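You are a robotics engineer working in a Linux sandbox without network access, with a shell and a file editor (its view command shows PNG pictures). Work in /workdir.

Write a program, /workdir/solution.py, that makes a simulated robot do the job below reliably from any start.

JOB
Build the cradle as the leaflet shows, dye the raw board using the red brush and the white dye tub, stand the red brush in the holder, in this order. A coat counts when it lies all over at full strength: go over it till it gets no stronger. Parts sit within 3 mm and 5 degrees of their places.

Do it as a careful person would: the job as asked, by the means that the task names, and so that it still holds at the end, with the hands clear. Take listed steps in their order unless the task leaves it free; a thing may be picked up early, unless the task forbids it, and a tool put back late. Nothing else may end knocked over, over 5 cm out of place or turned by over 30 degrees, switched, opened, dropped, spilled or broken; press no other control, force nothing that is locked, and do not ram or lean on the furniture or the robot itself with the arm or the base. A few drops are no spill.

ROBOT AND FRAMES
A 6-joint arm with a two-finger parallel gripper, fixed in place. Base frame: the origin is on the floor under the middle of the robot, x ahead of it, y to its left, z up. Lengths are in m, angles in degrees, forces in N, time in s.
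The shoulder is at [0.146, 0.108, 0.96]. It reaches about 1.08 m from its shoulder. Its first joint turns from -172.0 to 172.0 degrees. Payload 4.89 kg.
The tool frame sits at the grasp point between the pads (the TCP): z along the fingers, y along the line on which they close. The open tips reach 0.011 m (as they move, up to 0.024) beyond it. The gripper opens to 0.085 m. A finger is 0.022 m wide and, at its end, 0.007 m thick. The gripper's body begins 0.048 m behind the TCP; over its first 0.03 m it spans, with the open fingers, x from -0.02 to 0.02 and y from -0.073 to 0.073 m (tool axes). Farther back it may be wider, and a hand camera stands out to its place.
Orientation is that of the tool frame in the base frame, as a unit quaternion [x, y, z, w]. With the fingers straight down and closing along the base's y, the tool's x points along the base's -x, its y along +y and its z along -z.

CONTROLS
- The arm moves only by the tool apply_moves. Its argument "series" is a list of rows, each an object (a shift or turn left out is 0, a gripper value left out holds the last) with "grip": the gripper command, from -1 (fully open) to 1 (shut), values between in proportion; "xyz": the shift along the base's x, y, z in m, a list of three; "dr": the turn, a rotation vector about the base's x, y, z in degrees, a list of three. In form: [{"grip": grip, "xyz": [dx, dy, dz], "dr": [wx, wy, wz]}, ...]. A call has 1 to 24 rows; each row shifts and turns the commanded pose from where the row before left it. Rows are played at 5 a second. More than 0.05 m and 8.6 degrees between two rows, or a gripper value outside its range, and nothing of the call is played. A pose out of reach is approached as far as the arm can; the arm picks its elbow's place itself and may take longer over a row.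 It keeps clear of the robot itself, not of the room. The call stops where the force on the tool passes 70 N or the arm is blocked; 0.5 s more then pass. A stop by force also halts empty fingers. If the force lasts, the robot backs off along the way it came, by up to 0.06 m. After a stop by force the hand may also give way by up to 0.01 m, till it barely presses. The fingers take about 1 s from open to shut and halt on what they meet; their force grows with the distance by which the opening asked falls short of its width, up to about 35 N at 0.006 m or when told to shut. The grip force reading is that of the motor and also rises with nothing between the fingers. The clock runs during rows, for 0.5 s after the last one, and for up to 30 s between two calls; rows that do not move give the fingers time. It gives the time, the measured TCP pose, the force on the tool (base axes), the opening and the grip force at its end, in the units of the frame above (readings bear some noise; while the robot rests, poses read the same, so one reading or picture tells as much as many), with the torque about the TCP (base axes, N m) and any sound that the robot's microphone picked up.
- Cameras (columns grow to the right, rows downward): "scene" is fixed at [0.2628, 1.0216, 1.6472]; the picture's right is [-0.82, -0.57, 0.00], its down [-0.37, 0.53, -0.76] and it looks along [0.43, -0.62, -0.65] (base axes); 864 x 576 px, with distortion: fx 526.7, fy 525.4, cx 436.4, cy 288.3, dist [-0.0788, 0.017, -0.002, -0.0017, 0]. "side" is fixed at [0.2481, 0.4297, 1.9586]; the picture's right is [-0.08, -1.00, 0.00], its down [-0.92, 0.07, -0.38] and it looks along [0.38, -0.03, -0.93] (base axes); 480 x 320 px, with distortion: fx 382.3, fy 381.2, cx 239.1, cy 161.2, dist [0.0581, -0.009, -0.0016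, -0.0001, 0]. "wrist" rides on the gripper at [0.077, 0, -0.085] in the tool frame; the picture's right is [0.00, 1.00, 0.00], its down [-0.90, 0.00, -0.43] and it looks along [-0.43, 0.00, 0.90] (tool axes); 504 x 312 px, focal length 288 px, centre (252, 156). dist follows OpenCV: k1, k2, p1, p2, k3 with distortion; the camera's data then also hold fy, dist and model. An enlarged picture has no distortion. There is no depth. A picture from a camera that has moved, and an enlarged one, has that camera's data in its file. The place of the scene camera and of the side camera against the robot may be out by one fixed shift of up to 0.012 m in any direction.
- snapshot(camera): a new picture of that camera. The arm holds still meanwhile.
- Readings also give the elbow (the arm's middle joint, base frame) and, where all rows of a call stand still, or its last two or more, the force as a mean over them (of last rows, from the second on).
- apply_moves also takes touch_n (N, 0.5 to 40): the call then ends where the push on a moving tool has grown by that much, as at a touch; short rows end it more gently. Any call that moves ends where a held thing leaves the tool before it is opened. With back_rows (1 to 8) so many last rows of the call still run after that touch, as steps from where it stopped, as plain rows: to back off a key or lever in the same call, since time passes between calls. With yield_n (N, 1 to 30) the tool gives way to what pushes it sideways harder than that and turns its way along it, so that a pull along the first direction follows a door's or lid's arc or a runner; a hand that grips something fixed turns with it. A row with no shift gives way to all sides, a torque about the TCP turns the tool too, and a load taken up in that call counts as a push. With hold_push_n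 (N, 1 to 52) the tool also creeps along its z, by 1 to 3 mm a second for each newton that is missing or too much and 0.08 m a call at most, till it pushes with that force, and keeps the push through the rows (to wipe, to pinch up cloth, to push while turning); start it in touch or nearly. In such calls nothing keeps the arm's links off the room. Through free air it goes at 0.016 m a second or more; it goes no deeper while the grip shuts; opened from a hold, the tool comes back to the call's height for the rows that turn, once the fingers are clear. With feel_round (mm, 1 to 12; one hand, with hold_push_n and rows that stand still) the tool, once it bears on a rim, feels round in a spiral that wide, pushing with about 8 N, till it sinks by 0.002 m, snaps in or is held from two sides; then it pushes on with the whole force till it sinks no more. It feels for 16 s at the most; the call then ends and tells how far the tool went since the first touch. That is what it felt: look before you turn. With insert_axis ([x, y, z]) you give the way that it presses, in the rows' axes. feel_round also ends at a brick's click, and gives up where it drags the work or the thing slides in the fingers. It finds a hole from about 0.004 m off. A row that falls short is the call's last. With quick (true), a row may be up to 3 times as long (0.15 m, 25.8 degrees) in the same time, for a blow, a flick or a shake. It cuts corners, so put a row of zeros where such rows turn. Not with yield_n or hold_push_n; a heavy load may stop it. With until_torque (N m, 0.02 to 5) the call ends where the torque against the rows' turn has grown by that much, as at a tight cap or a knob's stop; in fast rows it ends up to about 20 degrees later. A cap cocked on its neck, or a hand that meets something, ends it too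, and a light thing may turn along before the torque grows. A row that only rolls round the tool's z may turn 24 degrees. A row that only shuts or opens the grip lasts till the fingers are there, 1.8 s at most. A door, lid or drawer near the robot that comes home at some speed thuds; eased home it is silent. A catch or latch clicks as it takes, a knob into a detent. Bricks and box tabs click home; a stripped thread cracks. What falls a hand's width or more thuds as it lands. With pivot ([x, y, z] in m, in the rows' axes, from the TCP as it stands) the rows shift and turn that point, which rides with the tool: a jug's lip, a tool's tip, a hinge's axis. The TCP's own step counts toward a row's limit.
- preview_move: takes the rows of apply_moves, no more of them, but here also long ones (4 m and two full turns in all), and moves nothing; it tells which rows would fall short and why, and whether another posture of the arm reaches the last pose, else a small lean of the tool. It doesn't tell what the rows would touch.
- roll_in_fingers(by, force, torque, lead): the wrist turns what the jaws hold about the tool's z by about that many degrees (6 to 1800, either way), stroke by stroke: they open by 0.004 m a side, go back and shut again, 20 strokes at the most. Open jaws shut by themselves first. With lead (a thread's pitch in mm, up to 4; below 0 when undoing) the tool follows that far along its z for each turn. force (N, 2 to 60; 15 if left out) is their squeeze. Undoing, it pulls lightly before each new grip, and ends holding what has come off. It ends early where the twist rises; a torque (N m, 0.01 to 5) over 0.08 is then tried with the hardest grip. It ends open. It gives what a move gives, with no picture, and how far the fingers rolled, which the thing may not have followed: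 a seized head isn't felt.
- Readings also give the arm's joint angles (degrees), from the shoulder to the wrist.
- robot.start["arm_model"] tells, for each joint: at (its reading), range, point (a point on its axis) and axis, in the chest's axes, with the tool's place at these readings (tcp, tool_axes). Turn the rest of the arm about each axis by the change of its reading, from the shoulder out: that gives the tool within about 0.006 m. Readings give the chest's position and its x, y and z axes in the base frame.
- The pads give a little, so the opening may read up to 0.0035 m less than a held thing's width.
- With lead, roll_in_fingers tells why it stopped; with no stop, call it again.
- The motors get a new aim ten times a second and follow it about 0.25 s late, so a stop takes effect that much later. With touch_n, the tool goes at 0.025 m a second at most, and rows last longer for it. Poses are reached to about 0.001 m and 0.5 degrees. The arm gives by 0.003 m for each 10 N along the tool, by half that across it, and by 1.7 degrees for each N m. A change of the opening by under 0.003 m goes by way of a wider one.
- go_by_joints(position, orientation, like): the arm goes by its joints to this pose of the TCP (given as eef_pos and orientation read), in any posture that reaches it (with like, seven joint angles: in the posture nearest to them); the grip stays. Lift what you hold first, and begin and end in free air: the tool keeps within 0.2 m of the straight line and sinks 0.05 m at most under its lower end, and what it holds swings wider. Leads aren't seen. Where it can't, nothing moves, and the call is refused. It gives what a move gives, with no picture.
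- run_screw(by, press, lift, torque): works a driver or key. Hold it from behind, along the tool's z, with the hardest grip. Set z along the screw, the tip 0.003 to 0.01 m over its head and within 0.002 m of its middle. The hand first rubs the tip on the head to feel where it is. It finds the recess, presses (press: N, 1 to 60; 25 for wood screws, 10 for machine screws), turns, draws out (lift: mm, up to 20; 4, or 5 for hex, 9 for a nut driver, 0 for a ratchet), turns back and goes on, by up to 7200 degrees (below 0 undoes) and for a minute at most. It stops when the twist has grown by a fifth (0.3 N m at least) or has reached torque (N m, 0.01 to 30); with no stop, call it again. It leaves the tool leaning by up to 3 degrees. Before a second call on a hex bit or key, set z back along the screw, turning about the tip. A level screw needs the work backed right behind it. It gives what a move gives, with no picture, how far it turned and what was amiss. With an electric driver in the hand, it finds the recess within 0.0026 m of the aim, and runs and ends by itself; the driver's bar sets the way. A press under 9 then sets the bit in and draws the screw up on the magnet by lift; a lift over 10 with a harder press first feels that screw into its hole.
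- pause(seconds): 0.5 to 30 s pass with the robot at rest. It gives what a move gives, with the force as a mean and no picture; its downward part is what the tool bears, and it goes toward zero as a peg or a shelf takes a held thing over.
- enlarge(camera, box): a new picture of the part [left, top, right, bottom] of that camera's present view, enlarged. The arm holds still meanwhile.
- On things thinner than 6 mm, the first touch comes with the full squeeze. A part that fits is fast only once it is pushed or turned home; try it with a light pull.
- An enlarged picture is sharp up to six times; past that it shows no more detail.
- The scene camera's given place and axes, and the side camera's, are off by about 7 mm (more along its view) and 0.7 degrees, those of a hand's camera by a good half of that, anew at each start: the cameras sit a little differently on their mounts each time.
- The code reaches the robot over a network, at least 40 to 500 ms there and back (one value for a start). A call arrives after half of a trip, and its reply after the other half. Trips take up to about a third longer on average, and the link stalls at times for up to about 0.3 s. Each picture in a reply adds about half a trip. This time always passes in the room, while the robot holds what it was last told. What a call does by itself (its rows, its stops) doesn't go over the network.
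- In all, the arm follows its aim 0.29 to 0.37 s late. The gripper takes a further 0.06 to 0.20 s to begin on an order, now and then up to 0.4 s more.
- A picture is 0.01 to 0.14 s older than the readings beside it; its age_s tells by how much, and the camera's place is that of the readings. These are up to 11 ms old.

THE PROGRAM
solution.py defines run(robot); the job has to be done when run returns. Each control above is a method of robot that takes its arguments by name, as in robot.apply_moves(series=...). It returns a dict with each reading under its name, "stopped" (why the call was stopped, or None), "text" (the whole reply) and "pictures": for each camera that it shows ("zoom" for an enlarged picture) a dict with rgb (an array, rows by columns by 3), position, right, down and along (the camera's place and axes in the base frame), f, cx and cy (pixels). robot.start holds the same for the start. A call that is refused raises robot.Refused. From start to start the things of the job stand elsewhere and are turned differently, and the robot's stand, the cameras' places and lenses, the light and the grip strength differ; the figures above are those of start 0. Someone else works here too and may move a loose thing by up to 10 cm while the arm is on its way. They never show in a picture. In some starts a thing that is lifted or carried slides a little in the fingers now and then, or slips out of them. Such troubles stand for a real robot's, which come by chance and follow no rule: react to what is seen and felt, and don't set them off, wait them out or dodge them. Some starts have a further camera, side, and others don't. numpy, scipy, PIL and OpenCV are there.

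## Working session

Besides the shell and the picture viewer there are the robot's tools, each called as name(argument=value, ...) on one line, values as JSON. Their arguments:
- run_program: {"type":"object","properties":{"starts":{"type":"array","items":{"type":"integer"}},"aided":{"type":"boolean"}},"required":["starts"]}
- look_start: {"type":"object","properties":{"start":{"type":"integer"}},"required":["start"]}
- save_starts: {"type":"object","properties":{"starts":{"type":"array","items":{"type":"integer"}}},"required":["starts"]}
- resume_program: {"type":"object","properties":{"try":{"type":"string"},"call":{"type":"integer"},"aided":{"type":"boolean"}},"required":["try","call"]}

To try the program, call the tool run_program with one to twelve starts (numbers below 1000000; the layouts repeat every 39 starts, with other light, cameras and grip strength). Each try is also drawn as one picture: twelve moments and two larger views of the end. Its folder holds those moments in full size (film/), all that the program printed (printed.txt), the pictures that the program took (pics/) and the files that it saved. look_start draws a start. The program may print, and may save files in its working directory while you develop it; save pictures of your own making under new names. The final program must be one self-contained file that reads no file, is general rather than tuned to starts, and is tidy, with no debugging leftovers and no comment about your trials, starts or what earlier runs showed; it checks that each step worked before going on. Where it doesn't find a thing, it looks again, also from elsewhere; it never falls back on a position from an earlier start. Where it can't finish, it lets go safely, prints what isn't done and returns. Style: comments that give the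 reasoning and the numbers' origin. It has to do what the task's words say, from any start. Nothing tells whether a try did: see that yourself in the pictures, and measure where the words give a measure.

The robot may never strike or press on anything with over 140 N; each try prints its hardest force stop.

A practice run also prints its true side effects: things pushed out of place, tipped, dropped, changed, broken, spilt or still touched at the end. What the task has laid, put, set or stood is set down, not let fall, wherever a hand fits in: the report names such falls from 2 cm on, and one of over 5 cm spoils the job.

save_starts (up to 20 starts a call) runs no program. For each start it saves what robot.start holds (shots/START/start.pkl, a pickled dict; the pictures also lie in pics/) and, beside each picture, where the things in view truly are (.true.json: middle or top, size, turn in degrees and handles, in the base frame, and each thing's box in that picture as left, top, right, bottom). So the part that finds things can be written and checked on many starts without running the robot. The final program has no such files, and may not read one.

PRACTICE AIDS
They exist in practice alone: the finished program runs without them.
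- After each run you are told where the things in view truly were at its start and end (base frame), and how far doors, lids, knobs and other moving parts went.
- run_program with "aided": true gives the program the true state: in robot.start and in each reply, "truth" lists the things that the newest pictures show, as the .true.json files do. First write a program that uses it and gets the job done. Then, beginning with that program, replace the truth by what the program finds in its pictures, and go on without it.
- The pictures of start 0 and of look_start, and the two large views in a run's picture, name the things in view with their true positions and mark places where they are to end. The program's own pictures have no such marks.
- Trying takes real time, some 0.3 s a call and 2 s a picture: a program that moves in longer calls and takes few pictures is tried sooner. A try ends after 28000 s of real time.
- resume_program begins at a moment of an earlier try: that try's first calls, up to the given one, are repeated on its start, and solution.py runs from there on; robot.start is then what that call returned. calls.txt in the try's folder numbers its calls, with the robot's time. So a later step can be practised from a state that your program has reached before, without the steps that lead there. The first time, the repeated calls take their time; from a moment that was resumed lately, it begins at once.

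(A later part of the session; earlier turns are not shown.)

```bash
cd /workdir; cat dev/src/60_hand.py dev/src/70_job.py
```

```text
# ---------------------------------------------------------------- taking and setting down
GIVE_ACROSS = 0.00015  # m per N: how the arm gives sideways, by its data sheet
# How a held thing may have moved, about the TCP: across, between the pads, down; and the turns about these.
IN_FINGERS = np.array([0.001, 0.0015, 0.003, 0.4, 1.5, 0.4])
ALONG_PADS = (1, 0, 1, 0, 1, 0)  # only in these ways can it go far
SEATED = 0.0028  # a part that is not in rests at least 5 mm high, the depth of the shallowest notch
LIGHT_PUSH = 3.5  # N: a harder push would turn a part in the fingers
# Corners (mm) of the path on which a part is felt into its place: along it, across it, then in rows.
FEELING = ((4.5, 0), (-4.5, 0), (0, 0), (0, 3.5), (0, -3.5), (3, -3), (3, 3), (1.5, 3), (1.5, -3),
           (-1.5, -3), (-1.5, 3), (-3, 3), (-3, -3))


class Handler(Scout):
    """Takes things up, carries them and sets them down."""

    def headroom(self, part, frame):
        """How high a part must be over that pose to be free of whatever it sits in or on."""
        for height in (LIFT, 0.035, 0.05, 0.07, 0.1):
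            if gaps(raised(frame, height) @ part.shape.hull, self.plan.obstacles(part)).min() > 0.006:
                break
        return height

    def spread(self, part, tool, width):
        """Opens the fingers as wide as there is room for at that pose."""
        for opening in (width + 4 * PLAY, width + 2 * PLAY, width + PLAY):
            if self.plan.room([tool, raised(tool, HOVER)], hand_boxes(min(opening, WIDE_OPEN)), self.plan.obstacles(part)).min() > 0.008:
                break
        self.arm.grip(opening)

    @staticmethod
    def hover(part, tool):
        """The pose over a grasp at which the fingertips are clear of the part."""
        return raised(tool, max(HOVER, highest(part.hull) - tool[2, 3] + 0.036))

    def take(self, part, grasp):
        """Looks closely at the part, grips it and lifts it."""
        arm, shape, planned = self.arm, part.shape, part.frame
        held_as = about_length(shape, grasp.roll) @ grasp.frame
        self.spread(part, planned @ held_as, grasp.width)
        views = [self.look_at(part.centre, 0.27, yaw_of(planned @ held_as @ DOWN))]
        self.locate(part, views)
        self.travel(self.hover(part, part.frame @ held_as))
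        views.append(self.look())
        self.locate(part, views[1:], 0.2 * SLIDING)  # someone may have moved it while the arm was on its way
        part.frame = self.eye.fit(shape, part.frame, views, SLIDING, self.others(part))[0]
        part.frame = self.orient(shape, part.frame, views, self.others(part))[0]
        if abs(apply(part.frame @ shape.hull, CORNERS) - apply(planned @ shape.hull, CORNERS)).max() > 0.006:
            raise Trouble(f"the {shape.name} lies otherwise than was planned for")
        tool = part.frame @ held_as
        part.unsure = True  # until it is in the fingers
        arm.settle(self.hover(part, tool), 0.0015)
        if arm.creep(tool, 0.017, touch=6):
            raise Trouble(f"the fingers met something on the way down to the {shape.name}")
        arm.settle(tool, MM)
        gripped = arm.tool
        arm.grip(0)
        if abs(arm.opening - grasp.width) > 0.005:
            raise Trouble(f"the fingers missed the {shape.name}")
        # The pads square and centre the part; along it and in height it stays as the tool found it.
        off = apply(inv(tool), gripped[:3, 3]) * (1, 0, 1)
        self.held, self.grasp = part, grasp.frame @ pose(off)
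        arm.holding, part.unsure = arm.opening, False
        if arm.creep(raised(gripped, self.headroom(part, part.frame)), 0.015, touch=20):
            raise Trouble(f"the {shape.name} caught on something as it was lifted")
        self.measure_hold()

    def measure_hold(self):
        """Takes a picture and corrects how the held thing sits in the fingers."""
        part, views, tool = self.held, [self.look()], self.arm.tool
        pivot, covers = flat(tool[:3, 3], yaw_of(tool @ flat((0, 0, 0), 90)) - 90), self.others(part)
        frame, borne = self.eye.track(part.shape, part.frame, views, IN_FINGERS, covers, 10,
                                      roam=IN_FINGERS * ALONG_PADS, slide=0.012, pivot=pivot)
        if borne < 0.35:
            raise Trouble(f"could not make out how the {part.shape.name} sits in the fingers")
        part.frame, self.grasp = frame, inv(frame) @ tool
        return views[0]

    def press_home(self, goal):
        """Lowers the held thing in short steps till it bears; returns how high over the goal it came to rest."""
        arm, tool = self.arm, goal @ self.grasp
        free = arm.force
        for _ in range(50):
            push, left = arm.force - free, arm.tool[2, 3] - tool[2, 3]
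            if push[2] > (3 if left < SEATED else 5) or left < -0.012:
                break
            # Where a dowel or a notch pushes it aside, that is the way in: go along with it.
            guided = abs(push[:2]) > 1.5
            tool[:2, 3] = np.where(guided, arm.tool[:2, 3] + push[:2] * GIVE_ACROSS, tool[:2, 3])
            arm.straight(raised(tool, left - np.clip(left / 2, 0.0015, 0.003 if push[2] < 1.5 else 0.0015)))
        return arm.tool[2, 3] - tool[2, 3]

    def feel_about(self, goal):
        """Slides the held thing about under a light push, a millimetre at a time; returns whether it dropped in."""
        arm, start = self.arm, self.arm.tool
        for corner in FEELING:
            target = start[:3, 3] + goal[:3, :3] @ (*corner, 0) * MM
            for _ in range(10):
                way = (target - arm.tool[:3, 3]) * (1, 1, 0)
                if np.linalg.norm(way) < 0.0007 or arm.force @ unit(way) < -6:  # there, or against a wall
                    break
                step = unit(way) * min(np.linalg.norm(way), 0.0012)
                arm.play([{"xyz": step.tolist()}, {}], hold_push_n=LIGHT_PUSH, insert_axis=[0, 0, -1])
                if arm.tool[2, 3] < start[2, 3] - 0.002:
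                    return True
        return False

    def seat(self, goal):
        """Lowers the held thing into its place, by feel if it lands on a rim; returns whether it is in."""
        arm, home = self.arm, (goal @ self.grasp)[2, 3]
        # Held by its far end, the brush's length is known less well; and any depth in the holder will do.
        allowed = 0.015 if self.held.shape is BRUSH else SEATED
        if self.press_home(goal) < allowed:
            return True
        for _ in range(2):  # a bar drops twice: over the bearers, and into their notches
            if not self.feel_about(goal):
                break
            for _ in range(6):
                before = arm.tool[2, 3]
                arm.play([{}] * 5, hold_push_n=LIGHT_PUSH, insert_axis=[0, 0, -1], yield_n=2)
                if arm.tool[2, 3] > before - MM / 2:
                    break
            if arm.tool[2, 3] < home + allowed:
                return True
        return False

    def put(self, goal):
        """Carries the held thing to the goal, sets it down and lets go."""
        arm, part = self.arm, self.held
        height = self.headroom(part, goal)
        self.travel(raised(goal @ self.grasp, height))
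        for _ in range(2):
            self.measure_hold()
            tool = raised(goal @ self.grasp, 0.003)  # it may drop that last bit if the fingertips land first
            if not np.isfinite(self.plan.strain(tool[None], arm.opening, self.plan.obstacles(part))[0]):
                raise Trouble(f"the {part.shape.name} has slid too far in the fingers")
            arm.settle(raised(goal @ self.grasp, height - 0.004))
            if self.seat(goal):
                return self.let_go()
            arm.creep(raised(arm.tool, goal[2, 3] + height - (arm.tool @ inv(self.grasp))[2, 3]), 0.015, touch=20)
        raise Trouble(f"the {part.shape.name} would not go into its place")

    def let_go(self):
        arm, part, tool = self.arm, self.held, self.arm.tool
        part.frame, self.held = tool @ inv(self.grasp), None
        self.spread(part, tool, arm.opening)
        if arm.creep(self.hover(part, tool), 0.025, touch=6):
            part.unsure = True
            raise Trouble(f"the fingers caught on the {part.shape.name}")

    def set_aside(self):
        """Sets the held part down on the nearest free place, on a face that the present hold allows."""
        part, hand = self.held, hand_boxes(self.arm.opening + PLAY)
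        part.frame = self.arm.tool @ inv(self.grasp)
        rests = [about_length(part.shape, 90 * k) @ inv(part.shape.middle) for k in range(4)]
        rests = [pose(turn=turn_of(rest)) for rest in rests if (rest @ self.grasp)[2, 2] < -0.2]
        for spot in self.plan.spots(part, rests or [pose(turn=turn_of(squared(part.frame)))], part.place):
            tool = spot @ self.grasp
            tool = raised(tool, np.clip(self.plan.bench + 0.002 - lowest(tool @ hand), 0, 0.015))
            if self.plan.strain(tool[None], self.arm.opening + PLAY, self.plan.obstacles(part), steep=0.2)[0] < 3:
                self.travel(raised(tool, LIFT))
                self.press_home(tool @ inv(self.grasp))
                part.unsure = True
                return self.let_go()
        raise Trouble(f"found no place to set the {part.shape.name} down")

    def give_up_hold(self):
        """As a last resort lowers the held thing where it is, as far as the hand has room, and lets go."""
        tools = pose(np.outer(np.arange(0, 0.3, 0.005), (0, 0, -1))) @ self.arm.tool
        room = self.plan.room(tools, hand_boxes(self.arm.opening + PLAY), self.plan.obstacles(self.held))
        clear = np.cumprod((room > 0.012) & (self.arm.spare_reach(tools) > 0)).sum()
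        self.arm.straight(tools[max(clear - 1, 0)], touch_n=3)
        self.let_go()

    def bring(self, parts, goals):
        """Moves one of the parts to one of the goals or, where no one grasp does that, a stage toward it."""
        ways = {part: self.plan.ways_to_take(part, part.frame) for part in parts}
        grasp, part, goal = min(((self.plan.best_for(part, ways[part], [goal]), part, goal)
                                 for part in parts for goal in goals), key=lambda option: option[0].cost)
        if grasp.cost > 7:
            for other in parts:
                staged, spot = self.plan.by_way_of(other, ways[other], goals)
                if staged.cost + 1 < grasp.cost:
                    grasp, part, goal = staged, other, spot
        if grasp.frame is None:
            part.unsure = True
            raise Trouble(f"found no way to take the {part.shape.name}")
        self.take(part, grasp)
        self.put(goal)
        part.frame = resting(part.shape, squared(part.frame), lowest(goal @ part.shape.hull))
        self.locate(part, [self.look_at(part.centre, 0.27, yaw_of(self.arm.tool @ DOWN))],
                    SLIDING if part.shape is not BRUSH else 0.4 * TUMBLING)


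# ---------------------------------------------------------------- the job
# The cradle as the leaflet shows it, in the plate's frame (x along it, y toward the robot): the bearers on
# the dowels, the bars in their notches with both rows of four nails toward -x, the board on the nails.
SEATS = ((BEARER, flat((0, -0.042, 0.009), 0)), (BEARER, flat((0, 0.042, 0.009), 0)),
         (BAR, flat((0.095, 0, 0.020), -90)), (BAR, flat((-0.095, 0, 0.020), -90)),
         (BOARD, flat((0, 0, 0.056), 0)))
LANES = (-0.014, 0.014)  # the brush is 26 mm wide and the board 56 mm
STROKE_END = 0.103  # the 10 mm thick tip stays on the board, whose ends are at 112 mm
BRUSH_PUSH = 3  # N: enough to lay dye on, too little to drag or tip the board on its nails
# The coat is read as log(R / B) in 8 patches a lane, of 9 points each; the brush hides the very middle.
PATCHES = MM * np.array([[(x + dx, np.sign(lane) * y, 16) for dx in (-5, 0, 5) for y in (12, 16, 20)]
                         for lane in LANES for x in (-99, -74, -49, -24, 24, 49, 74, 99)])
DYED, NO_STRONGER = 0.15, 0.04  # a full coat adds 0.3 to 0.5 to the raw wood's reading, which repeats within 0.02
MOST_ROUNDS, MOST_STEPS = 7, 80  # without setbacks it takes 2 rounds and 9 steps
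MOST_SETBACKS = 10  # at any one stage of the work


class Job(Handler):
    def __init__(self, robot):
        super().__init__(robot)
        self.coated = False
        self.shades = []  # the board's patches: raw, and then after each round

    def goals(self, shape, seat):
        goal = self.plan.origin @ seat
        return [goal] if shape is BAR else [goal, goal @ HALF_TURN]

    def occupant(self, shape, seat):
        """The part that is in that seat, with some margin against the 3 mm and 5 degrees allowed."""
        for part, goal in itertools.product(self.all_of(shape), self.goals(shape, seat)):
            off = inv(goal) @ part.frame
            if np.linalg.norm(off[:2, 3]) < 0.0024 and abs(off[2, 3]) < 0.003 and np.linalg.norm(turn_of(off)) < 2.5:
                return part
        return None

    def open_seat(self):
        return next((seat for seat in SEATS if not self.occupant(*seat)), None)

    def brush_stands(self):
        """Whether the brush's tip is on the floor of the holder's slot, with the handle up."""
        brush = inv(self.all_of(HOLDER)[0].frame) @ self.all_of(BRUSH)[0].frame
        return not self.held and brush[2, 0] > 0.97 and (abs(apply(brush, TIP)) < (0.012, 0.008, 0.012)).all()

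    def build(self, shape, seat):
        """Fills a seat, after clearing away any part that lies in the way from above."""
        settled = [self.occupant(*other) for other in itertools.takewhile(lambda other: other[1] is not seat, SEATS)]
        settled += [self.occupant(*other) for other in SEATS if other[0] is shape]
        loose = [part for part in self.all_of(*PARTS) if part not in settled]
        goals = self.goals(shape, seat)
        shaft = np.concatenate([raised(goals[0], up) @ shape.hull for up in (0, 0.02, 0.04)])
        in_the_way = [part for part in loose if gaps(part.hull, shaft).min() < 0.003]
        in_the_way.sort(key=lambda part: -highest(part.hull))
        tops = [self.top_of(part) for part in in_the_way[:1] or loose if part.shape is shape or in_the_way]
        fitting = [part for part in tops if part.shape is shape]
        if fitting:
            return self.bring(fitting, goals)
        grasps = self.plan.ways_to_take(tops[0], tops[0].frame)
        if not grasps:
            raise Trouble(f"found no way to take the {tops[0].shape.name} out of the way")
        self.take(tops[0], grasps[0])
        self.set_aside()

    def stand_brush(self):
        holder, brush = self.all_of(HOLDER)[0], self.all_of(BRUSH)[0]
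        goals = [holder.frame @ turn @ IN_HOLDER for turn in (np.eye(4), HALF_TURN)]
        if not self.held:
            return self.bring([brush], goals)
        self.put(min(goals, key=lambda goal: np.linalg.norm(turn_of(inv(goal) @ brush.frame))))
        self.locate(brush, self.look_round(apply(brush.frame, (0, 0, 0)), 0.25), 0.4 * TUMBLING)

    def upright_at(self, point):
        """The brush's pose with its tip at that point and its breadth across the board."""
        brush, yaw = self.all_of(BRUSH)[0], yaw_of(self.plan.origin)
        options = [flat(point, yaw + turn) @ ON_TIP for turn in (0, 180)]
        return max(options, key=lambda frame: frame[:3, 1] @ brush.frame[:3, 1])

    def take_brush(self):
        brush, tub, holder = (self.all_of(shape)[0] for shape in (BRUSH, TUB, HOLDER))
        board = self.occupant(*SEATS[-1])
        self.locate(tub, [self.look_at(tub.centre, 0.27, 0)])
        views = self.look_round(holder.place + (0, 0, 0.08), 0.25)
        self.locate(holder, views)
        self.locate(brush, views, 0.4 * TUMBLING)
        points = [*apply(board.frame, [(x, y, 0.016) for x in (-STROKE_END, STROKE_END) for y in LANES]), tub.place + (0, 0, 0.014)]
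        ways = [grasp for grasp in self.plan.ways_to_take(brush, brush.frame, rolls=(0,)) if grasp.width < 0.015]
        grasp = self.plan.best_for(brush, ways, [self.upright_at(point) for point in points])
        if grasp.frame is None:
            raise Trouble("found no grasp of the brush that reaches tub and board")
        self.take(brush, grasp)

    def dip(self):
        """Dips the bristles, and lets them drain over the dye so that they do not drip on the way."""
        arm, tub = self.arm, self.all_of(TUB)[0]

        def tool(height):
            return self.upright_at(tub.place + (0, 0, height)) @ self.grasp

        self.travel(tool(0.08))
        self.locate(tub, [self.measure_hold()])
        arm.settle(tool(0.08), 0.003)
        touched = arm.creep(tool(0.014), 0.035, touch=3)  # the dye stands 38 mm high, the bristles are 38 mm long
        arm.play([{}] * 5)
        arm.straight(tool(0.05), 0.01)
        arm.play([{}] * 24)
        arm.straight(tool(0.085), 0.01)
        if touched:
            tub.unsure = True
            raise Trouble("the brush met something in the tub")

    def paint(self, board, lane):
        """Four strokes along one half of the board, beginning and ending in its middle."""
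        arm = self.arm

        def tool(x, height):
            return self.upright_at(apply(board.frame, (x, lane, BOARD.size[2] + height))) @ self.grasp

        self.travel(tool(0, 0.02))
        self.measure_hold()
        free = arm.force[2]
        arm.settle(tool(0, 0.004), MM)
        for _ in range(20):
            if arm.force[2] - free > 1.5:
                break
            arm.straight(tool(0, arm.tool[2, 3] - tool(0, 0)[2, 3] - MM))
        else:
            raise Trouble("the brush did not reach the board")
        # Each stroke goes in three parts, so that the drift is made good before the board's end.
        for x in np.array([0.7, 1, 0, -0.7, -1, 0, 0.7, 1, 0, -0.7, -1, 0]) * STROKE_END:
            aim = tool(x, 0)
            aim[2, 3] = arm.tool[2, 3]
            arm.straight(aim, 0.012, hold_push_n=BRUSH_PUSH, insert_axis=[0, 0, -1])
        arm.straight(raised(arm.tool, 0.02), 0.01)

    def measure_coat(self, board):
        """Reads the board's patches, seen past the brush while that is held low over the plate's front."""
        points = apply(board.frame, PATCHES.reshape(-1, 3))

        def off_centre(tool):
            seen = apply(inv(tool @ self.eye.mount), points)
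            return abs(seen[:, :2] / seen[:, 2:] / (0.8, 0.45)).max()  # 1 is near the picture's border

        tools = [self.upright_at(apply(self.plan.origin, (0, y, z))) @ self.grasp
                 for z in (0.092, 0.12) for y in (0.03, 0.045, 0.06, 0.08)]
        self.travel(min(tools, key=lambda tool: max(off_centre(tool), 1)))
        view = self.measure_hold()
        self.confirm(board, [view], 0.2 * SLIDING)
        colour = sample(view.colour, view.project(points))
        colour[blocked(view.camera[:3, 3], points, swollen(self.held.hull, 0.002))] = np.nan
        return np.ma.masked_invalid(colour[:, 0] + colour[:, 1]).reshape(len(PATCHES), -1).mean(1)

    def dye(self):
        """One more round over the whole board; the coat is done when a round has made it no stronger."""
        if not self.held:
            self.take_brush()
        board = self.occupant(*SEATS[-1])
        if not self.shades:
            self.shades.append(self.measure_coat(board))
        for lane in LANES:
            self.dip()
            self.paint(board, lane)
        self.shades.append(self.measure_coat(board))
        raw, (before, now) = self.shades[0], self.shades[-2:]
        self.coated = bool((now - before).max() < NO_STRONGER and (now - raw).min() > DYED)

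    def recover(self, first_try):
        """Gets back to an empty hand in free air after a step went wrong."""
        arm, part = self.arm, self.held
        if part and not arm.holding:  # it fell, shortly before the arm stopped
            part.frame, part.unsure, self.held = arm.tool @ inv(self.grasp), True, None
            back = arm.last[:3, 3] - arm.tool[:3, 3]
            part.frame = pose(back * min(0.5, 0.07 / (np.linalg.norm(back) + MM))) @ part.frame
        if self.held:
            if lowest(arm.tool @ inv(self.grasp) @ part.shape.hull) < self.plan.bench + 0.08:
                arm.straight(raised(arm.tool, 0.02), touch_n=15)
            return self.stand_brush() if part.shape is BRUSH and first_try else self.set_aside()
        if arm.opening < 0.075:
            arm.grip(arm.opening + PLAY if arm.opening > 0.005 else 0.02)
        rise = np.clip(self.plan.bench + 0.2 - arm.tool[2, 3], 0, 0.08)  # the brush in its holder is 0.17 m high
        arm.straight(raised(arm.tool, rise), touch_n=15)
        arm.grip(WIDE_OPEN)

    def step(self):
        """Does the next thing that the state of the work calls for; returns whether all is done."""
        unsure = [thing for thing in self.things if thing.unsure]
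        seat = self.open_seat()
        dyeing = not self.coated and len(self.shades) <= MOST_ROUNDS
        if self.held and self.held.shape is not BRUSH:
            self.set_aside()
        elif self.held and (unsure or seat or not dyeing):
            self.stand_brush()
        elif unsure:
            self.find_again(unsure[0])
        elif not self.held and not self.brush_stands():
            self.stand_brush()
        elif seat:
            self.coated = False  # a last round follows any work on the cradle, which keeps the order of the steps
            self.build(*seat)
        elif dyeing:
            self.dye()
        else:
            return self.inspect()
        return False

    def inspect(self):
        """A last look at the board; what lies under it is held in place by dowels and notches."""
        board = self.occupant(*SEATS[-1])
        self.locate(board, [self.look_at(board.centre, 0.28, yaw) for yaw in (0, -60)])
        return not self.open_seat() and not any(thing.unsure for thing in self.things)

    def work(self):
        """Works till the job is done or no headway is made; returns what is left undone."""
        self.survey()
        farthest, setbacks = 0, 0
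        for _ in range(MOST_STEPS):
            reached = sum(self.occupant(*seat) is not None for seat in SEATS) + len(self.shades)
            if reached > farthest:
                farthest, setbacks = reached, 0
            try:
                if self.step():
                    break
            except Trouble as trouble:
                print(f"Setback: {trouble}")
                setbacks += 1
                for attempt in range(3):
                    try:
                        self.recover(attempt == 0)
                        break
                    except Trouble as further:
                        print(f"Setback: {further}")
                if setbacks > MOST_SETBACKS:
                    break
        checks = [(self.open_seat(), "the cradle is not complete"), (not self.coated, "the coat is not at full strength"),
                  (not self.brush_stands(), "the brush is not in the holder")]
        checks += [(thing.unsure, f"the {thing.shape.name} was lost from sight") for thing in self.things]
        return [text for undone, text in checks if undone]

    def withdraw(self):
        """Lets go of whatever is still held, resting on what is under it, and takes the hand up and away."""
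        if self.held:
            self.give_up_hold()
        x, z, _ = SWEEPS[0]
        self.travel(pose((x, 0.1, z), (0, -15, 0)) @ DOWN)
```

```bash
cd /workdir; cat dev/src/80_run.py dev/src/90_dev.py dev/src/96_drop.py dev/e.sh dev/drop.sh dev/sm.sh dev/pr.sh dev/build.py; ls runs | tail -30
```

```text
def run(robot):
    job = Job(robot)
    try:
        undone = job.work()
    except (Trouble, robot.Refused) as trouble:
        undone = [f"stopped early: {trouble}"]
    try:
        job.withdraw()
    except (Trouble, robot.Refused) as trouble:
        undone.append(f"the hand may not be clear: {trouble}")
    print("Not done: " + "; ".join(undone) if undone else "Done: cradle built, board dyed, brush in its holder.")


import pickle as _pk, time as _time, traceback as _tb
LOG=[]; J=[None]; STOP_AFTER=None
def _truth_of(t,T,off):
    c=apply(t.frame,(0,0,{BEARER:.012,BAR:.018,BOARD:.0083,BRUSH:.006,TUB:.028}.get(t.shape,0)))
    c2=[x for x in T if 'centre' in x and x['name'] in {BEARER:['notched bearer'],BAR:['short nail bar'],BOARD:['raw board'],BRUSH:['red brush'],TUB:['white dye tub']}.get(t.shape,[])]
    if not c2: return ''
    x=min(c2,key=lambda x:np.linalg.norm(c-x['centre'])); yaw=wrap(yaw_of(t.frame)-x['yaw']-(90 if t.shape is BAR else 0))
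    if t.shape is not BAR: yaw=wrap(2*yaw)/2
    tilt=np.degrees(np.arccos(np.clip(t.frame[2,0 if t.shape is BRUSH else 2],-1,1)))
    return f"err {((c-x['centre'])*1000).round(1)}"+('' if t.shape in(TUB,BRUSH) else f" yaw {yaw:.1f}")+(f" tilt {tilt:.0f}/{x['tilt']}" if x['tilt'] or tilt>1.5 else '')
def _err(t): return f"{t.shape.name} {_truth_of(t,LOG[-1]['truth'] or [],0)}"
_look=Eye.look
def _dev_look(self):
    import sys
    r=self.robot.snapshot(camera='wrist'); p=dict(r['pictures']['wrist']); v=View(self,p,self.arm.opening); rgb=p.pop('rgb'); p['png']=cv2.imencode('.png',rgb[:,:,::-1])[1]; j=J[0]
    f=sys._getframe(2)
    while f.f_code.co_name in('look_at','look_round','<listcomp>','wrapped','look'): f=f.f_back
    LOG.append(dict(tag=f.f_code.co_name,cam='wrist',pic=p,reading={k:x for k,x in self.arm.reading.items() if k not in('pictures','text','truth')},truth=r.get('truth'),things=[(t.shape.name,t.frame.copy(),t.unsure) for t in j.things],
        held=None if not j.held else (j.held.shape.name,j.grasp.copy()),correction=self.correction.copy(),white=self.white.copy(),mount=self.given_mount,origin=j.plan.origin))
    v.index=len(LOG)-1
    return v
Eye.look=_dev_look
def _wrap(cls,name,before=None,after=None):
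    f=getattr(cls,name)
    def wrapped(self,*a,**k):
        b=before(self,*a,**k) if before else None; r=f(self,*a,**k)
        if after: after(self,r,b,*a,**k)
        return r
    setattr(cls,name,wrapped)
_Q=[0]
_wrap(Eye,'fit',after=lambda s,r,b,*a,**k:_Q.__setitem__(0,r[1]))
_wrap(Scout,'survey',after=lambda s,r,b:print('survey',s.plan.origin[:3,3].round(4),round(yaw_of(s.plan.origin),2),'cam',(s.eye.correction[:3,3]*1000).round(1),turn_of(s.eye.correction).round(2),'front',round(s.plan.front,3),
   *[f"\n   {t.shape.name} {(apply(inv(s.plan.origin),t.place)*1000).round(1)} {yaw_of(t.frame):.1f} {_truth_of(t,[x for e in LOG[:3] for x in e['truth'] or []],0)}" for t in s.things[1:]]))
_wrap(Eye,'track',after=lambda s,r,b,*a,**k:_Q.__setitem__(0,r[1]))
_wrap(Scout,'sighted',after=lambda s,r,b,t,v,*a:print(f"   sight #{v[-1].index}/{len(v)} q{_Q[0]:.2f}",_err(Thing(t.shape,r)) if r is not None else t.shape.name+' NONE '+_err(t)))
def _limit(s,*a):
    if s.arm.reading['clock']>LIMIT[0]: raise RuntimeError('dev time limit')
LIMIT=[1500]
_wrap(Job,'step',before=_limit)
_wrap(Scout,'find_again',before=lambda s,t:print('find_again',t.shape.name,t.place.round(3),'#',len(LOG)),after=lambda s,r,b,t:print(f'   found q{_Q[0]:.2f}',t.place.round(3),_err(t)))
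_wrap(Handler,'take',before=lambda s,p,g:print(f"take {p.shape.name} t={s.arm.reading['clock']} cost {g.cost:.1f} roll {g.roll} w {g.width:.3f} at {(g.frame[:3,3]*1000).round()} z {(p.frame@g.frame)[:3,2].round(2)}"))
_wrap(Handler,'measure_hold',before=lambda s:s.grasp.copy(),after=lambda s,r,b:print(f"   hold #{r.index} q{_Q[0]:.2f} moved {((b@inv(s.grasp))[:3,3]*1000).round(1)} {turn_of(b@inv(s.grasp)).round(1)}",_err(s.held)))
_wrap(Handler,'feel_about',before=lambda s,g:(s.arm.tool,s.arm.reading['clock']),after=lambda s,r,b,g:print(f"   felt {r} at {(g[:3,:3].T@(s.arm.tool-b[0])[:3,3]*1000).round(1)} in {s.arm.reading['clock']-b[1]:.0f}s F {s.arm.force}"))
_wrap(Handler,'seat',after=lambda s,r,b,g:print(f"   seat {r} left {(s.arm.tool-g@s.grasp)[2,3]*1000:.1f} F {s.arm.force}"))
_wrap(Handler,'press_home',after=lambda s,r,b,g:print(f"   pressed left {r*1000:.1f} off {((s.arm.tool@inv(s.grasp)-g)[:2,3]*1000).round(1)} F {s.arm.force}"))
_wrap(Job,'measure_coat',after=lambda s,r,b,bd:print(f'   coat #{len(LOG)-1}',((r-(s.shades[0] if s.shades else 0))*100).round().filled(-99).astype(int).tolist()))
_wrap(Job,'paint',before=lambda s,b,l:_F.clear(),after=lambda s,r,b,*a:print('   paint F',_F[-16:]))
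_F=[]
_wrap(Arm,'play',after=lambda s,r,b,*a,**k:_F.append(round(float(s.force[2]),1)))
_run=run; _init=Job.__init__
def _dev_init(self,robot): J[0]=self; _init(self,robot)
Job.__init__=_dev_init
def run(robot):
    t=_time.process_time()
    try: _run(robot)
    except Exception: print(_tb.format_exc())
    _pk.dump(LOG,open('log.pkl','wb'))
    print('cpu',round(_time.process_time()-t),'clock',J[0].arm.reading['clock'],'pictures',len(LOG)); print(' '*1700)
# test: things are let go of in mid-carry, to practise recovery
LIMIT[0]=1500
MODE=__MODE__
_D=dict(n=0,rng=None,last=-99)
_follow=Arm.follow; _travel=Scout.travel
def _drop_travel(self,end):
    if _D['rng'] is None: _D['rng']=np.random.default_rng(int(self.arm.robot.start['pictures']['wrist']['rgb'].sum())+__SEED__)
    rng=_D['rng']; h=self.held
    if h and _D['n']<MODE['most'] and rng.random()<MODE['brush' if h.shape is BRUSH else 'part'] and self.arm.reading['clock']<MODE.get('until',1100):
        load=(inv(self.grasp)@h.shape.middle)[:3,3]; path=self.plan.route(end,self.moving(),self.plan.obstacles(h),load); arm=self.arm
        if np.linalg.norm(end[:3,3]-arm.tool[:3,3])>0.06:
            _D['n']+=1; k=int(rng.integers(1,len(path))); 
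            if k>6: arm.follow(path[:k-5]); path=path[k-5:k]
            else: path=path[:k]
            st=[arm.tool]+arm.line(arm.tool,path[0],0.048)+list(path[1:])
            rows=[{"xyz":(b[:3,3]-a[:3,3]).tolist(),"dr":turn_of(b@inv(a)).tolist()} for a,b in zip(st,st[1:])]
            rows[-1]['grip']=float(np.clip(1-2*(arm.opening+0.012)/WIDE_OPEN,-1,1)); arm.last=arm.tool
            arm.reading=arm.robot.apply_moves(series=rows+[{},{}]); F=arm.tool@inv(self.grasp)
            print('DROP',h.shape.name,(apply(inv(self.plan.origin),(F@h.shape.middle)[:3,3])*1000).round(),'t',arm.reading['clock'])
            arm.reading=arm.robot.apply_moves(series=[{'grip':1.0}]); arm.reading=arm.robot.pause(seconds=1)
            if arm.opening<arm.holding-0.006:
                arm.holding=0; raise Lost('it slipped out of the fingers')
            print('   caught again',arm.opening)
    return _travel(self,end)
Scout.travel=_drop_travel
if MODE.get('nodye'): Job.dye=lambda s:setattr(s,'coated',True)
if MODE.get('quick'):
    def _quick_paint(self,board,lane):
        self.travel(self.upright_at(apply(board.frame,(0,lane,BOARD.size[2]+0.02)))@self.grasp); self.measure_hold()
    Job.paint=_quick_paint; DYED=-1; NO_STRONGER=9
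    _dye=Job.dye
    def _more(self):
        _dye(self); self.coated=_D['n']>=MODE['most'] or len(self.shades)>3
    Job.dye=_more
#!/bin/bash
# apply an edit script from stdin
cd /workdir/dev; (echo "from ed import sub"; cat) > _e.py; python3 _e.py && cd .. && python3 dev/build.py 90_dev
#!/bin/bash
cd /workdir; python3 dev/build.py 90_dev 96_drop; sed -i "s/__MODE__/$1/; s/__SEED__/${2:-0}/" solution.py; python3 -c "import solution"
#!/bin/bash
# short story of runs
for r in "$@"; do echo "== $r"; grep -E "DROP|Setback|^take|found|leaflet|caught|felt|shove|Done|Not done|Error" runs/$r/printed.txt | sed 's/  */ /g; s/nail bar/bar/g; s/Setback: /!/; s/ roll 0//; s/ w 0\.0[0-9]* / /; s/it slipped out of the fingers/slip/; s/ F \[.*//' | cut -c1-${W:-84} | uniq | head -${N:-60}; done
for f in "$@"; do echo "== $f"; sed -e "s/'name': '[a-z -]*', //; s/'size': \[[^]]*\], //; s/'centre': //; s/'foot_top_z'//; s/'//g; s/  */ /g" $f/printed.txt | cut -c1-${W:-150}; done
import glob,sys,os
os.chdir('/workdir')
fs=sorted(glob.glob('dev/src/[0-8]*.py'))
extra=[f'dev/src/{a}.py' for a in sys.argv[1:]]
open('solution.py','w').write(''.join(open(f).read() for f in fs+extra).rstrip()+'\n')
019_start5
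019_start6
019_start7
019_start8
020_start1
020_start4
020_start5
020_start6
020_start7
020_start8
021_start1
021_start12
021_start4
021_start5
021_start6
021_start7
021_start8
022_start10
022_start13
022_start14
022_start5
022_start6
022_start9
023_start12
023_start15
023_start16
023_start17
023_start18
023_start19
023_start20
```

View /workdir/start0/pics/000_scene.png

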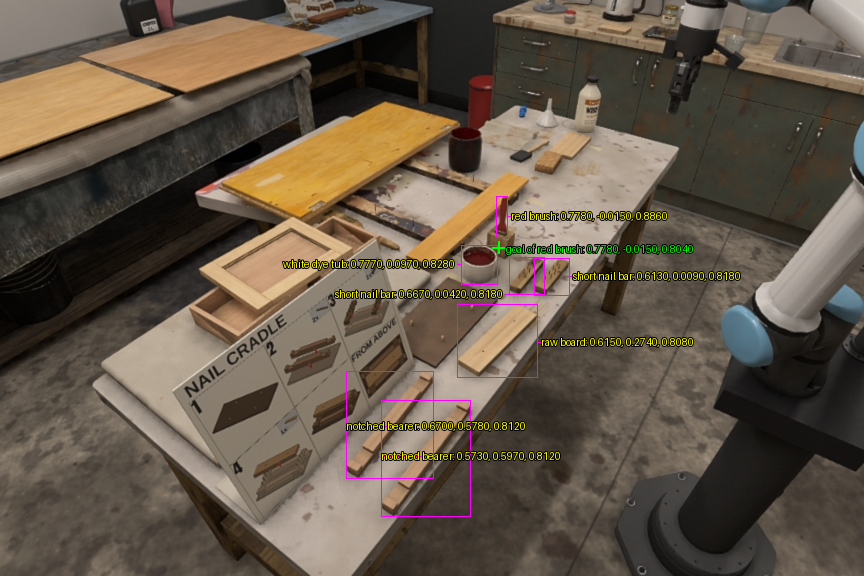

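```bash
cd /workdir; W=110 N=70 dev/sm.sh 023_start12 023_start19 023_start18; cat dev/mk.py; cat dev/t9.py; cat dev/mm.sh
```

```text
== 023_start12
 leaflet [361.3 35. 0. ] -90.5 
take bearer t=39.5 cost 1.0 at [ 6. 0. 29.] z [ 0.05 0.42 -0.91]
take bearer t=128.0 cost 1.0 at [16. 0. 27.] z [-0. 0. -1.]
take bar t=181.6 cost 3.0 at [-21. 0. 28.] z [ 0.4 -0.51 -0.77]
DROP bar [-334. 79. 86.] t 221.2
!slip
 found q0.86 [ 0.83 -0.142 0.8 ] bar err [1.3 0.1 0.4] yaw 0.2
take bar t=249.3 cost 3.0 at [-21. 0. 28.] z [ 0.4 -0.51 -0.77]
DROP bar [-67. 52. 88.] t 300.8
!slip
 found q0.64 [0.841 0.108 0.837] bar err [ 0.4 -0.8 -0.1] yaw 90.8 tilt 90/90
take bar t=328.7 cost 3.1 at [-21. 0. 28.] z [-0.12 0.63 -0.77]
DROP bar [ 55. 153. 172.] t 396.3
!slip
!did not find the bar again
Not done: the cradle is not complete; the coat is not at full strength; the bar was lost from sight
== 023_start19
 leaflet [364.1 44.9 0. ] -90.4 
take bearer t=39.7 cost 1.4 at [ 6. 0. 29.] z [-0.04 0.42 -0.91]
!slip
 found q0.61 [0.751 0.439 0.809] bearer err [-0.4 -0.8 -0.8] yaw -0.3 tilt 5/5
take bearer t=120.3 cost 1.4 at [ 6. 0. 29.] z [ 0.03 0.35 -0.94]
!the fingers met something on the way down to the bearer
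 found q0.66 [0.751 0.439 0.81 ] bearer err [-0.5 -0.9 -0.4] yaw -0.2 tilt 5/5
take bearer t=187.4 cost 1.4 at [ 6. 0. 29.] z [ 0.03 0.35 -0.94]
DROP bearer [ -0. 127. 60.] t 250.6
!slip
 found q0.71 [0.774 0.237 0.816] bearer err [-0.2 -0.8 -0.6] yaw -0.5
take bearer t=272.9 cost 3.1 at [ 7. 0. 33.] z [-0.09 0.49 -0.87]
take bearer t=345.6 cost 2.2 roll 5 at [ 2. 0. 28.] z [ 0.01 0.17 -0.98]
!the bearer lies otherwise than was planned for
take bearer t=374.0 cost 0.6 at [ 2. 0. 28.] z [ 0.01 0.17 -0.98]
DROP bearer [115. 89. 43.] t 410.5
!slip
 found q0.85 [0.811 0.378 0.799] bearer err [-0.2 -0.4 -0.5] yaw 0.3
take bearer t=439.9 cost 1.2 at [11. 0. 29.] z [ 0.01 0.34 -0.94]
DROP bearer [138. 114. 42.] t 493.5
!slip
 found q0.86 [0.809 0.377 0.799] bearer err [-0.3 -0.6 -0.5] yaw -0.2
take bearer t=516.5 cost 1.1 at [-12. 0. 29.] z [ 0.01 0.26 -0.97]
take bar t=592.2 cost 3.4 at [-21. 0. 28.] z [ 0.34 0.55 -0.77]
DROP bar [-10. 44. 60.] t 634.3
!slip
 found q0.31 [0.791 0.3 0.821] bar err [-0.8 -0.5 0.5] yaw 0.2 tilt 18/18
take bar t=718.0 cost 6.1 at [-72. 0. 28.] z [ 0.61 0.15 -0.78]
DROP bar [ 87. 239. 61.] t 775.9
!slip
!did not find the bar again
 if s.arm.reading['clock']>LIMIT[0]: raise RuntimeError('dev time limit')
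RuntimeError: dev time limit
== 023_start18
 leaflet [361. 35.2 0. ] -90.4 
take bearer t=39.9 cost 2.9 at [ 5. 0. 29.] z [ 0.01 0.34 -0.94]
DROP bearer [ -1. -11. 45.] t 110.1
!slip
 found q0.76 [0.87 0.09 0.809] bearer err [-1.1 -0.2 0.1] yaw 0.2
take bearer t=138.5 cost 0.7 at [ 5. 0. 29.] z [-0.01 0.34 -0.94]
take bearer t=218.7 cost 0.7 at [-5. 0. 29.] z [ 0.01 -0.34 -0.94]
DROP bearer [219. 120. 55.] t 267.3
!slip
 found q0.86 [0.729 0.335 0.801] bearer err [-0.4 0.2 0.7] yaw -0.0
take bearer t=292.1 cost 0.7 at [-5. 0. 29.] z [ 0.01 -0.34 -0.94]
DROP bearer [245. 128. 42.] t 353.0
!slip
 found q0.86 [0.727 0.335 0.801] bearer err [-0.6 0.2 0.7] yaw 0.3
take bearer t=377.8 cost 0.7 at [-5. 0. 29.] z [ 0. -0.34 -0.94]
DROP bearer [ -0. 100. 42.] t 437.7
 caught again 0.0242
!slip
 found q0.89 [0.782 0.091 0.809] bearer err [-1.4 0.5 0.7] yaw -0.2 tilt 40/35
!found no way to take the bearer
 found q0.43 [0.782 0.091 0.809] bearer err [-1.4 0.4 0.5] yaw -0.2 tilt 40/35
!found no way to take the bearer
 found q0.87 [0.782 0.091 0.809] bearer err [-1.4 0.4 0.4] yaw -0.2 tilt 39/35
!found no way to take the bearer
 found q0.86 [0.782 0.092 0.809] bearer err [-1.4 0.6 0.4] yaw -0.2 tilt 39/35
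!found no way to take the bearer
 found q0.88 [0.782 0.091 0.809] bearer err [-1.5 0.4 0.5] yaw -0.2 tilt 39/35
!found no way to take the bearer
 found q0.88 [0.782 0.092 0.809] bearer err [-1.4 0.6 0.6] yaw -0.2 tilt 40/35
!found no way to take the bearer
 found q0.87 [0.782 0.091 0.809] bearer err [-1.3 0.4 0.1] yaw -0.2 tilt 39/35
!found no way to take the bearer
 found q0.87 [0.782 0.091 0.809] bearer err [-1.3 0.4 0.4] yaw -0.2 tilt 39/35
!found no way to take the bearer
Not done: the cradle is not complete; the coat is not at full strength; the bearer was lost from sight
# kinematic mock: the planner and the job's logic on true layouts, with perfect seeing
import sys,pickle,json,glob,time,traceback; sys.path[:0]=['.','dev']
import solution as S
from solution import *
class Rob:
    class Refused(Exception): pass
    def __init__(s,n):
        s.start=pickle.load(open(f'shots/{n}/start.pkl','rb')); s.r={k:s.start[k] for k in('eef_pos','orientation','gripper_width','ft_force')}; s.r['stopped']=None; s.r['clock']=0; s.calls=0; s.w=0; s.j=None; s.minroom=1; s.edge=1; s.high=0; s.overtub=0
    def apply_moves(s,series,**k):
        assert 1<=len(series)<=24; p=np.array(s.r['eef_pos']); R=Rotation.from_quat(s.r['orientation']); s.r=dict(s.r); s.calls+=1; j=s.j
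        for row in series:
            assert np.linalg.norm(row.get('xyz',0))<=0.05 and np.linalg.norm(row.get('dr',0))<=8.6
            p=p+row.get('xyz',0); R=Rotation.from_rotvec(row.get('dr',[0,0,0]),degrees=True)*R
            if 'grip' in row: s.r['gripper_width']=max((1-row['grip'])*0.0425,s.w if row['grip']==1 else 0)
            T=pose(p,R.as_rotvec(degrees=True)); assert j.arm.spare_reach(T)[0]>-0.002,'reach'
            if j.held:
                c=(T@inv(j.grasp)@j.held.shape.middle)[:3,3]; s.edge=min(s.edge,j.plan.front-apply(inv(j.plan.origin),c)[1])
                if j.held.shape is not BRUSH:
                    s.h1=max(getattr(s,'h1',0),lowest(T@inv(j.grasp)@j.held.shape.hull)-0.8); s.high=max(s.high,s.h1); s.overtub+=np.linalg.norm(row.get('xyz',0))*(np.linalg.norm(c[:2]-j.all_of(TUB)[0].place[:2])<0.06)
        s.r['eef_pos']=p; s.r['orientation']=R.as_quat(); s.r['clock']+=len(series)*0.2+0.8; return s.r
    def pause(s,seconds): return s.r
def truth(n):
    T={}
    for f in glob.glob(f'shots/{n}/pics/*.true.json'):
        for x in json.load(open(f))['things']:
            if 'centre' in x: T[x['name'],tuple(x['centre'])]=x
    return list(T.values())
def desc(g,F):
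    T=F@g.frame; return f"c{g.cost:.1f} r{g.roll} t{np.degrees(np.arccos(-T[2,2])):.0f}"
class Mock(Job):
    def __init__(s,n,leaf=(361,37),say=False):
        r=Rob(n); super().__init__(r); s.eye.fit=lambda sh,f,*a,**k:(f,1); r.j=s; s.r=r; s.n=n; s.leaf=leaf; s.out=[]; s.say=say
    def survey(s):
        T=truth(s.n); h=[x for x in T if 'brush' in x['name']][0]['centre']; O=flat((h[0]-0.0228,h[1]+0.305,0.8),90)
        s.things+=[Thing(PLATE,O),Thing(LEAFLET,O@flat((s.leaf[0]*MM,s.leaf[1]*MM,0),180)@PROPPED),Thing(HOLDER,flat((h[0],h[1],0.8),0)),Thing(BRUSH,flat((h[0],h[1],0.8),0)@IN_HOLDER)]
        for x in T:
            for k,sh,dy in (('bearer',BEARER,0),('bar',BAR,90),('board',BOARD,0),('tub',TUB,0)):
                if x['name'].endswith(k): s.things.append(Thing(sh,flat((*x['centre'][:2],0.8),x['yaw']+dy)))
        s.plan.lay_out(O); s.plan.front=0.205; s.sweep(*SWEEPS[0])
        for yaw,tilt in ((90,(25,0)),(90,(0,0)),(0,(0,-20)),(-90,(0,0)),(-90,(-25,0))): s.look_at(O[:3,3],0.32,yaw,tilt)
    def look(s):
        if s.held: s.held.frame=s.arm.tool@inv(s.grasp)
    def confirm(s,t,*a): t.unsure=False; return t.frame
    def orient(s,shape,frame,*a): return frame,0
    def measure_hold(s): s.look()
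    def find_again(s,t): s.look_round(t.place,0.32); t.unsure=False
    def take(s,p,g):
        s.r.w=g.width; s.out.append(p.shape.name[-5:]+' '+desc(g,p.frame)); super().take(p,g)
    def press_home(s,goal):
        s.out[-1]+=f' h{getattr(s.r,"h1",0)*1000:.0f}'; s.r.h1=0
        s.arm.straight(goal@s.grasp); return 0
    def paint(s,board,lane):
        tool=lambda x,h:s.upright_at(apply(board.frame,(x,lane,BOARD.size[2]+h)))@s.grasp
        s.travel(tool(0,0.02))
    def measure_coat(s,board):
        class Stop(Exception): pass
        def mh(): raise Stop
        s.measure_hold=mh
        try: super().measure_coat(board)
        except Stop: pass
        del s.measure_hold
        if not s.shades: s.out.append(str((apply(inv(s.plan.origin)@s.arm.tool@inv(s.grasp),TIP)*1000).round()))
        return np.full(16,0.5*bool(s.shades))
    def recover(s,*a):
        s.bad=getattr(s,'bad',0)+1
        if s.bad>2: raise RuntimeError('stuck')
        super().recover(*a)
def go(j):
    t=time.time()
    try: res=j.work(); j.withdraw()
    except Exception as e: res=repr(e)+(traceback.format_exc() if not isinstance(e,(RuntimeError,Trouble)) else '')
    r=j.r; print(j.n,j.leaf,res or 'ok','|'.join(j.out),f"edge {r.edge*1000:.0f} high {r.high*1000:.0f} tub {r.overtub*1000:.0f} t{r.r['clock']:.0f} cpu {time.time()-t:.0f}",flush=True)
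if __name__=='__main__':
    leaf=eval(sys.argv[1])
    for n in (map(int,sys.argv[2:]) if sys.argv[2:] else range(25)): go(Mock(n,leaf))
import sys; sys.path[:0]=['.','dev']
from mk import *
_r=Planner.route
def route(s,end,moving,obst,load=None):
    P=_r(s,end,moving,obst,load)
    if load is not None:
        c=apply(inv(s.origin),apply(np.array([s.arm.tool]+P),load))*1000
        if c[:,1].max()>max(175,c[0,1]+5,c[-1,1]+5) or c[:,2].max()>max(c[0,2],c[-1,2])+45:
            ends=[i for i in range(1,len(c)) if np.allclose(c[i],c[i-1])]
            print('  route',[c[i].round().astype(int).tolist() for i in [0]+ends],'yaw',round(yaw_of(s.arm.tool@DOWN)),round(yaw_of(end@DOWN)),'roll',s.arm.posture(np.array([s.arm.tool,end]))[2].round(),'z',s.arm.tool[:3,2].round(2),end[:3,2].round(2))
    return P
Planner.route=route
Job.dye=lambda s:setattr(s,'coated',True)
for n,leaf in eval(sys.argv[1]): go(Mock(n,leaf))
#!/bin/bash
cd /workdir; export OMP_NUM_THREADS=1
timeout 560 python3 -W ignore dev/mk.py $1 0 1 2 3 4 5 6 7 8 9 10 11 > dev/o1.txt 2>&1 &
timeout 560 python3 -W ignore dev/mk.py $1 12 13 14 15 16 17 18 19 20 21 22 23 24 > dev/o2.txt 2>&1; wait; cat dev/o1.txt dev/o2.txt | sed 's/earer //g; s/l bar //g; s/board //; s/brush //; s/ r0//g'
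```

```bash
cd /workdir; grep -n -B3 -A8 "take board" runs/023_start15/printed.txt | cut -c1-150 | head -50; grep -h "pressed left" runs/02[123]*/printed.txt | sed 's/.*F //' | head -60 | tr '\n' ' '; ls runs/023_start15; tail -5 runs/023_start15/calls.txt | cut -c1-300
```

```text
102-   pressed left 0.0 off [0.5 0. ] F [-1.7 -0.9  4. ]
103-   seat True left 0.0 F [-1.7 -0.9  4. ]
104-   sight #96/1 q0.83 nail bar err [ 1.3  1.4 -0.1] yaw -0.4
105:take board t=1072.6 cost 0.5 roll 0 w 0.056 at [-0.  0. 22.] z [-0.  0. -1.]
106-   sight #97/1 q0.92 board err [0.4 1.3 0.2] yaw -0.2
107-   sight #98/1 q0.94 board err [-0.1  1.1  0.2] yaw -0.3
108-   hold #99 q0.99 moved [ 0.1 -0.2 -0.4] [-0.  -0.1 -0. ] board err [-0.2  1.5 -0.5] yaw -0.2
109-   hold #100 q0.89 moved [-0.  -0.1 -0.2] [-0.   0.1 -0. ] board err [ 0.2  1.3 -0.8] yaw 0.1 tilt 0/1
110-   pressed left -0.5 off [-2.7 -0. ] F [ 1.4 -1.4  4.1]
111-   seat True left -0.5 F [ 1.4 -1.4  4.1]
112-   sight #101/1 q0.93 board err [0.5 1.9 0.2] yaw -0.2
113-   sight #103/2 q0.89 board err [0.3 1.6 0.2] yaw -0.2
114:take board t=1138.9 cost 0.0 roll 0 w 0.056 at [-0.  0. 13.] z [-0.  0. -1.]
115-   sight #104/1 q0.91 board err [0.6 2.  0.2] yaw -0.1
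116-   sight #105/1 q0.85 board err [0.1 2.  0.2] yaw -0.2
117-   hold #106 q0.89 moved [-0.1 -0.3 -0.2] [-0.   0.2  0.1] board err [ 0.5  1.7 -0.8] yaw -0.2
118-   hold #107 q0.86 moved [0.  0.3 0.7] [ 0.  -0.2  0. ] board err [ 0.5  2.3 -0.9] yaw -0.2
119-   pressed left 0.1 off [0.5 0.5] F [-0.2  0.2  3.2]
120-   seat True left 0.1 F [-0.2  0.2  3.2]
121-   sight #108/1 q0.95 board err [0.9 1.7 0.2] yaw -0.1
122-   sight #110/2 q0.91 board err [0.9 1.7 0.2] yaw -0.1
[-1.4 -0.6  4. ] [-0.3  0.3  2.6] [0.4 0.4 3. ] [-0.3 -1.4  4.4] [-1.3  1.3  2.4] [1.2 0.7 6.5] [-1.2 -0.2  4.5] [2.  0.3 1.7] [-2.  -0.9  7. ] [-1.1  0.1  2.9] [1.7 0.1 3.3] [-0.7 -0.4  4.4] [-0.7 -0.7  7.9] [1.7 1.5 1.9] [ 2.  -0.1  3.3] [ 0.3 -1.   3.3] [1.6 0.8 2.2] [-0.2  0.3  3.8] [-0.6 -1.5 12.4] [-1.5  0.5 13.7] [ 0.6  1.5 12.3] [-0.7 -0.1 11.2] [ 0.8 -2.7 12.8] [ 0.8 -0.6 13.8] [-2.9  1.6  6.1] [ 1.7 -1.8 12.9] [-0.9 -0.3 13. ] [-0.7 -1.3 12.9] [-1.1  0.5 12.9] [0.6 1.2 5.8] [-1.3 -1.1 15.9] [-2.  -0.8 14.2] [-0.9 -0.3 10.4] [-2.   0.2 14.4] [-1.3 -0.8 13.7] [-3.3 -1.  12.6] [ 1.2 -2.   6.9] [-0.1  0.  13.9] [ 0.4 -0.1  3.6] [ 0.9  0.2 12. ] [-2.2  1.1  6.5] [-0.4 -0.8 12.4] [-3.4 -2.5 15.1] [ 0.7 -0.1  6.2] [ 0.7  0.8 12.4] [ 0.2 -0.1 13.2] [0.5 0.2 4.5] [-2.8 -0.5 13.5] [-1.2  1.   4.1] [1.1 0.3 3.5] [-0.9  1.5  3.4] [-1.5  0.4  7.3] [-0.6 -1.2  3.2] [-0.2  1.2 16. ] [-1.3  0.6 13. ] [-0.9  0.1 13.3] [-2.1  1.6 13.5] [-0.6  1.8 16.7] [-0.1  0.2 13.6] [ 0.   0.7 12.6] calls.txt
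film
film.png
log.pkl
pics
printed.txt
solution.py
530 1204.1 s apply_moves
531 1204.1 s snapshot
532 1207.8 s apply_moves
533 1207.8 s snapshot
534 1212.2 s apply_moves
```

```bash
cd /workdir; for r in runs/02[0123]*; do echo "$r natural: $(( $(grep -c 'slipped out' $r/printed.txt) - $(grep -c '^DROP' $r/printed.txt) )) : $(grep -E '^take|slipped|^DROP' $r/printed.txt | sed 's/take \(nail \|red \)\?\([a-z]*\).*/\2/; s/Setback.*/SLIP/; s/DROP.*/D/' | tr '\n' ' ' | sed 's/D SLIP/d/g')"; done
```

```text
runs/020_start1 natural: 0 : bearer 
runs/020_start4 natural: 0 : bearer 
runs/020_start5 natural: 0 : bearer bearer 
runs/020_start6 natural: 0 : bearer bearer bearer bearer 
runs/020_start7 natural: 0 : bearer bearer 
runs/020_start8 natural: 0 : bearer bearer bearer bearer bearer bearer 
runs/021_start1 natural: 0 : bearer bearer bar bar board brush 
runs/021_start12 natural: 0 : bearer bearer bar bar board brush 
runs/021_start4 natural: 3 : bearer bearer bearer bar bar SLIP bar SLIP bar SLIP 
runs/021_start5 natural: 1 : bearer bearer bearer bar bar SLIP bar bar bar bar bar bar 
runs/021_start6 natural: 1 : bearer bearer bar bar bar board brush SLIP brush 
runs/021_start7 natural: 0 : bearer bearer bar bar bar board board board brush 
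runs/021_start8 natural: 2 : bearer SLIP bearer bearer bar bar board SLIP board brush 
runs/022_start10 natural: 2 : bearer bearer bar bar SLIP bar board SLIP board 
runs/022_start13 natural: 0 : bearer bearer bar bar board 
runs/022_start14 natural: 1 : bearer SLIP bearer bearer bar bar board 
runs/022_start5 natural: 0 : bearer bearer bar bar board 
runs/022_start6 natural: 2 : bearer bearer SLIP bearer bar bar bar bar bar SLIP bar board 
runs/022_start9 natural: 0 : bearer bearer bar bar board 
runs/023_start12 natural: 0 : bearer bearer bar d bar d bar d 
runs/023_start15 natural: 0 : bearer d bearer d bearer bearer d bearer d bearer bearer d bearer bar bar bar board board 
runs/023_start16 natural: 0 : 
runs/023_start17 natural: 0 : bearer d bearer bearer d bearer bar d bar d bar d bar bar bar d bar bar bar board 
runs/023_start18 natural: 0 : bearer d bearer bearer d bearer d bearer d 
runs/023_start19 natural: 1 : bearer SLIP bearer bearer d bearer bearer bearer d bearer d bearer bar d bar d 
runs/023_start20 natural: 0 : bearer d bearer d bearer bearer d bearer bearer d bearer bearer d bearer bearer bar bar board 
```

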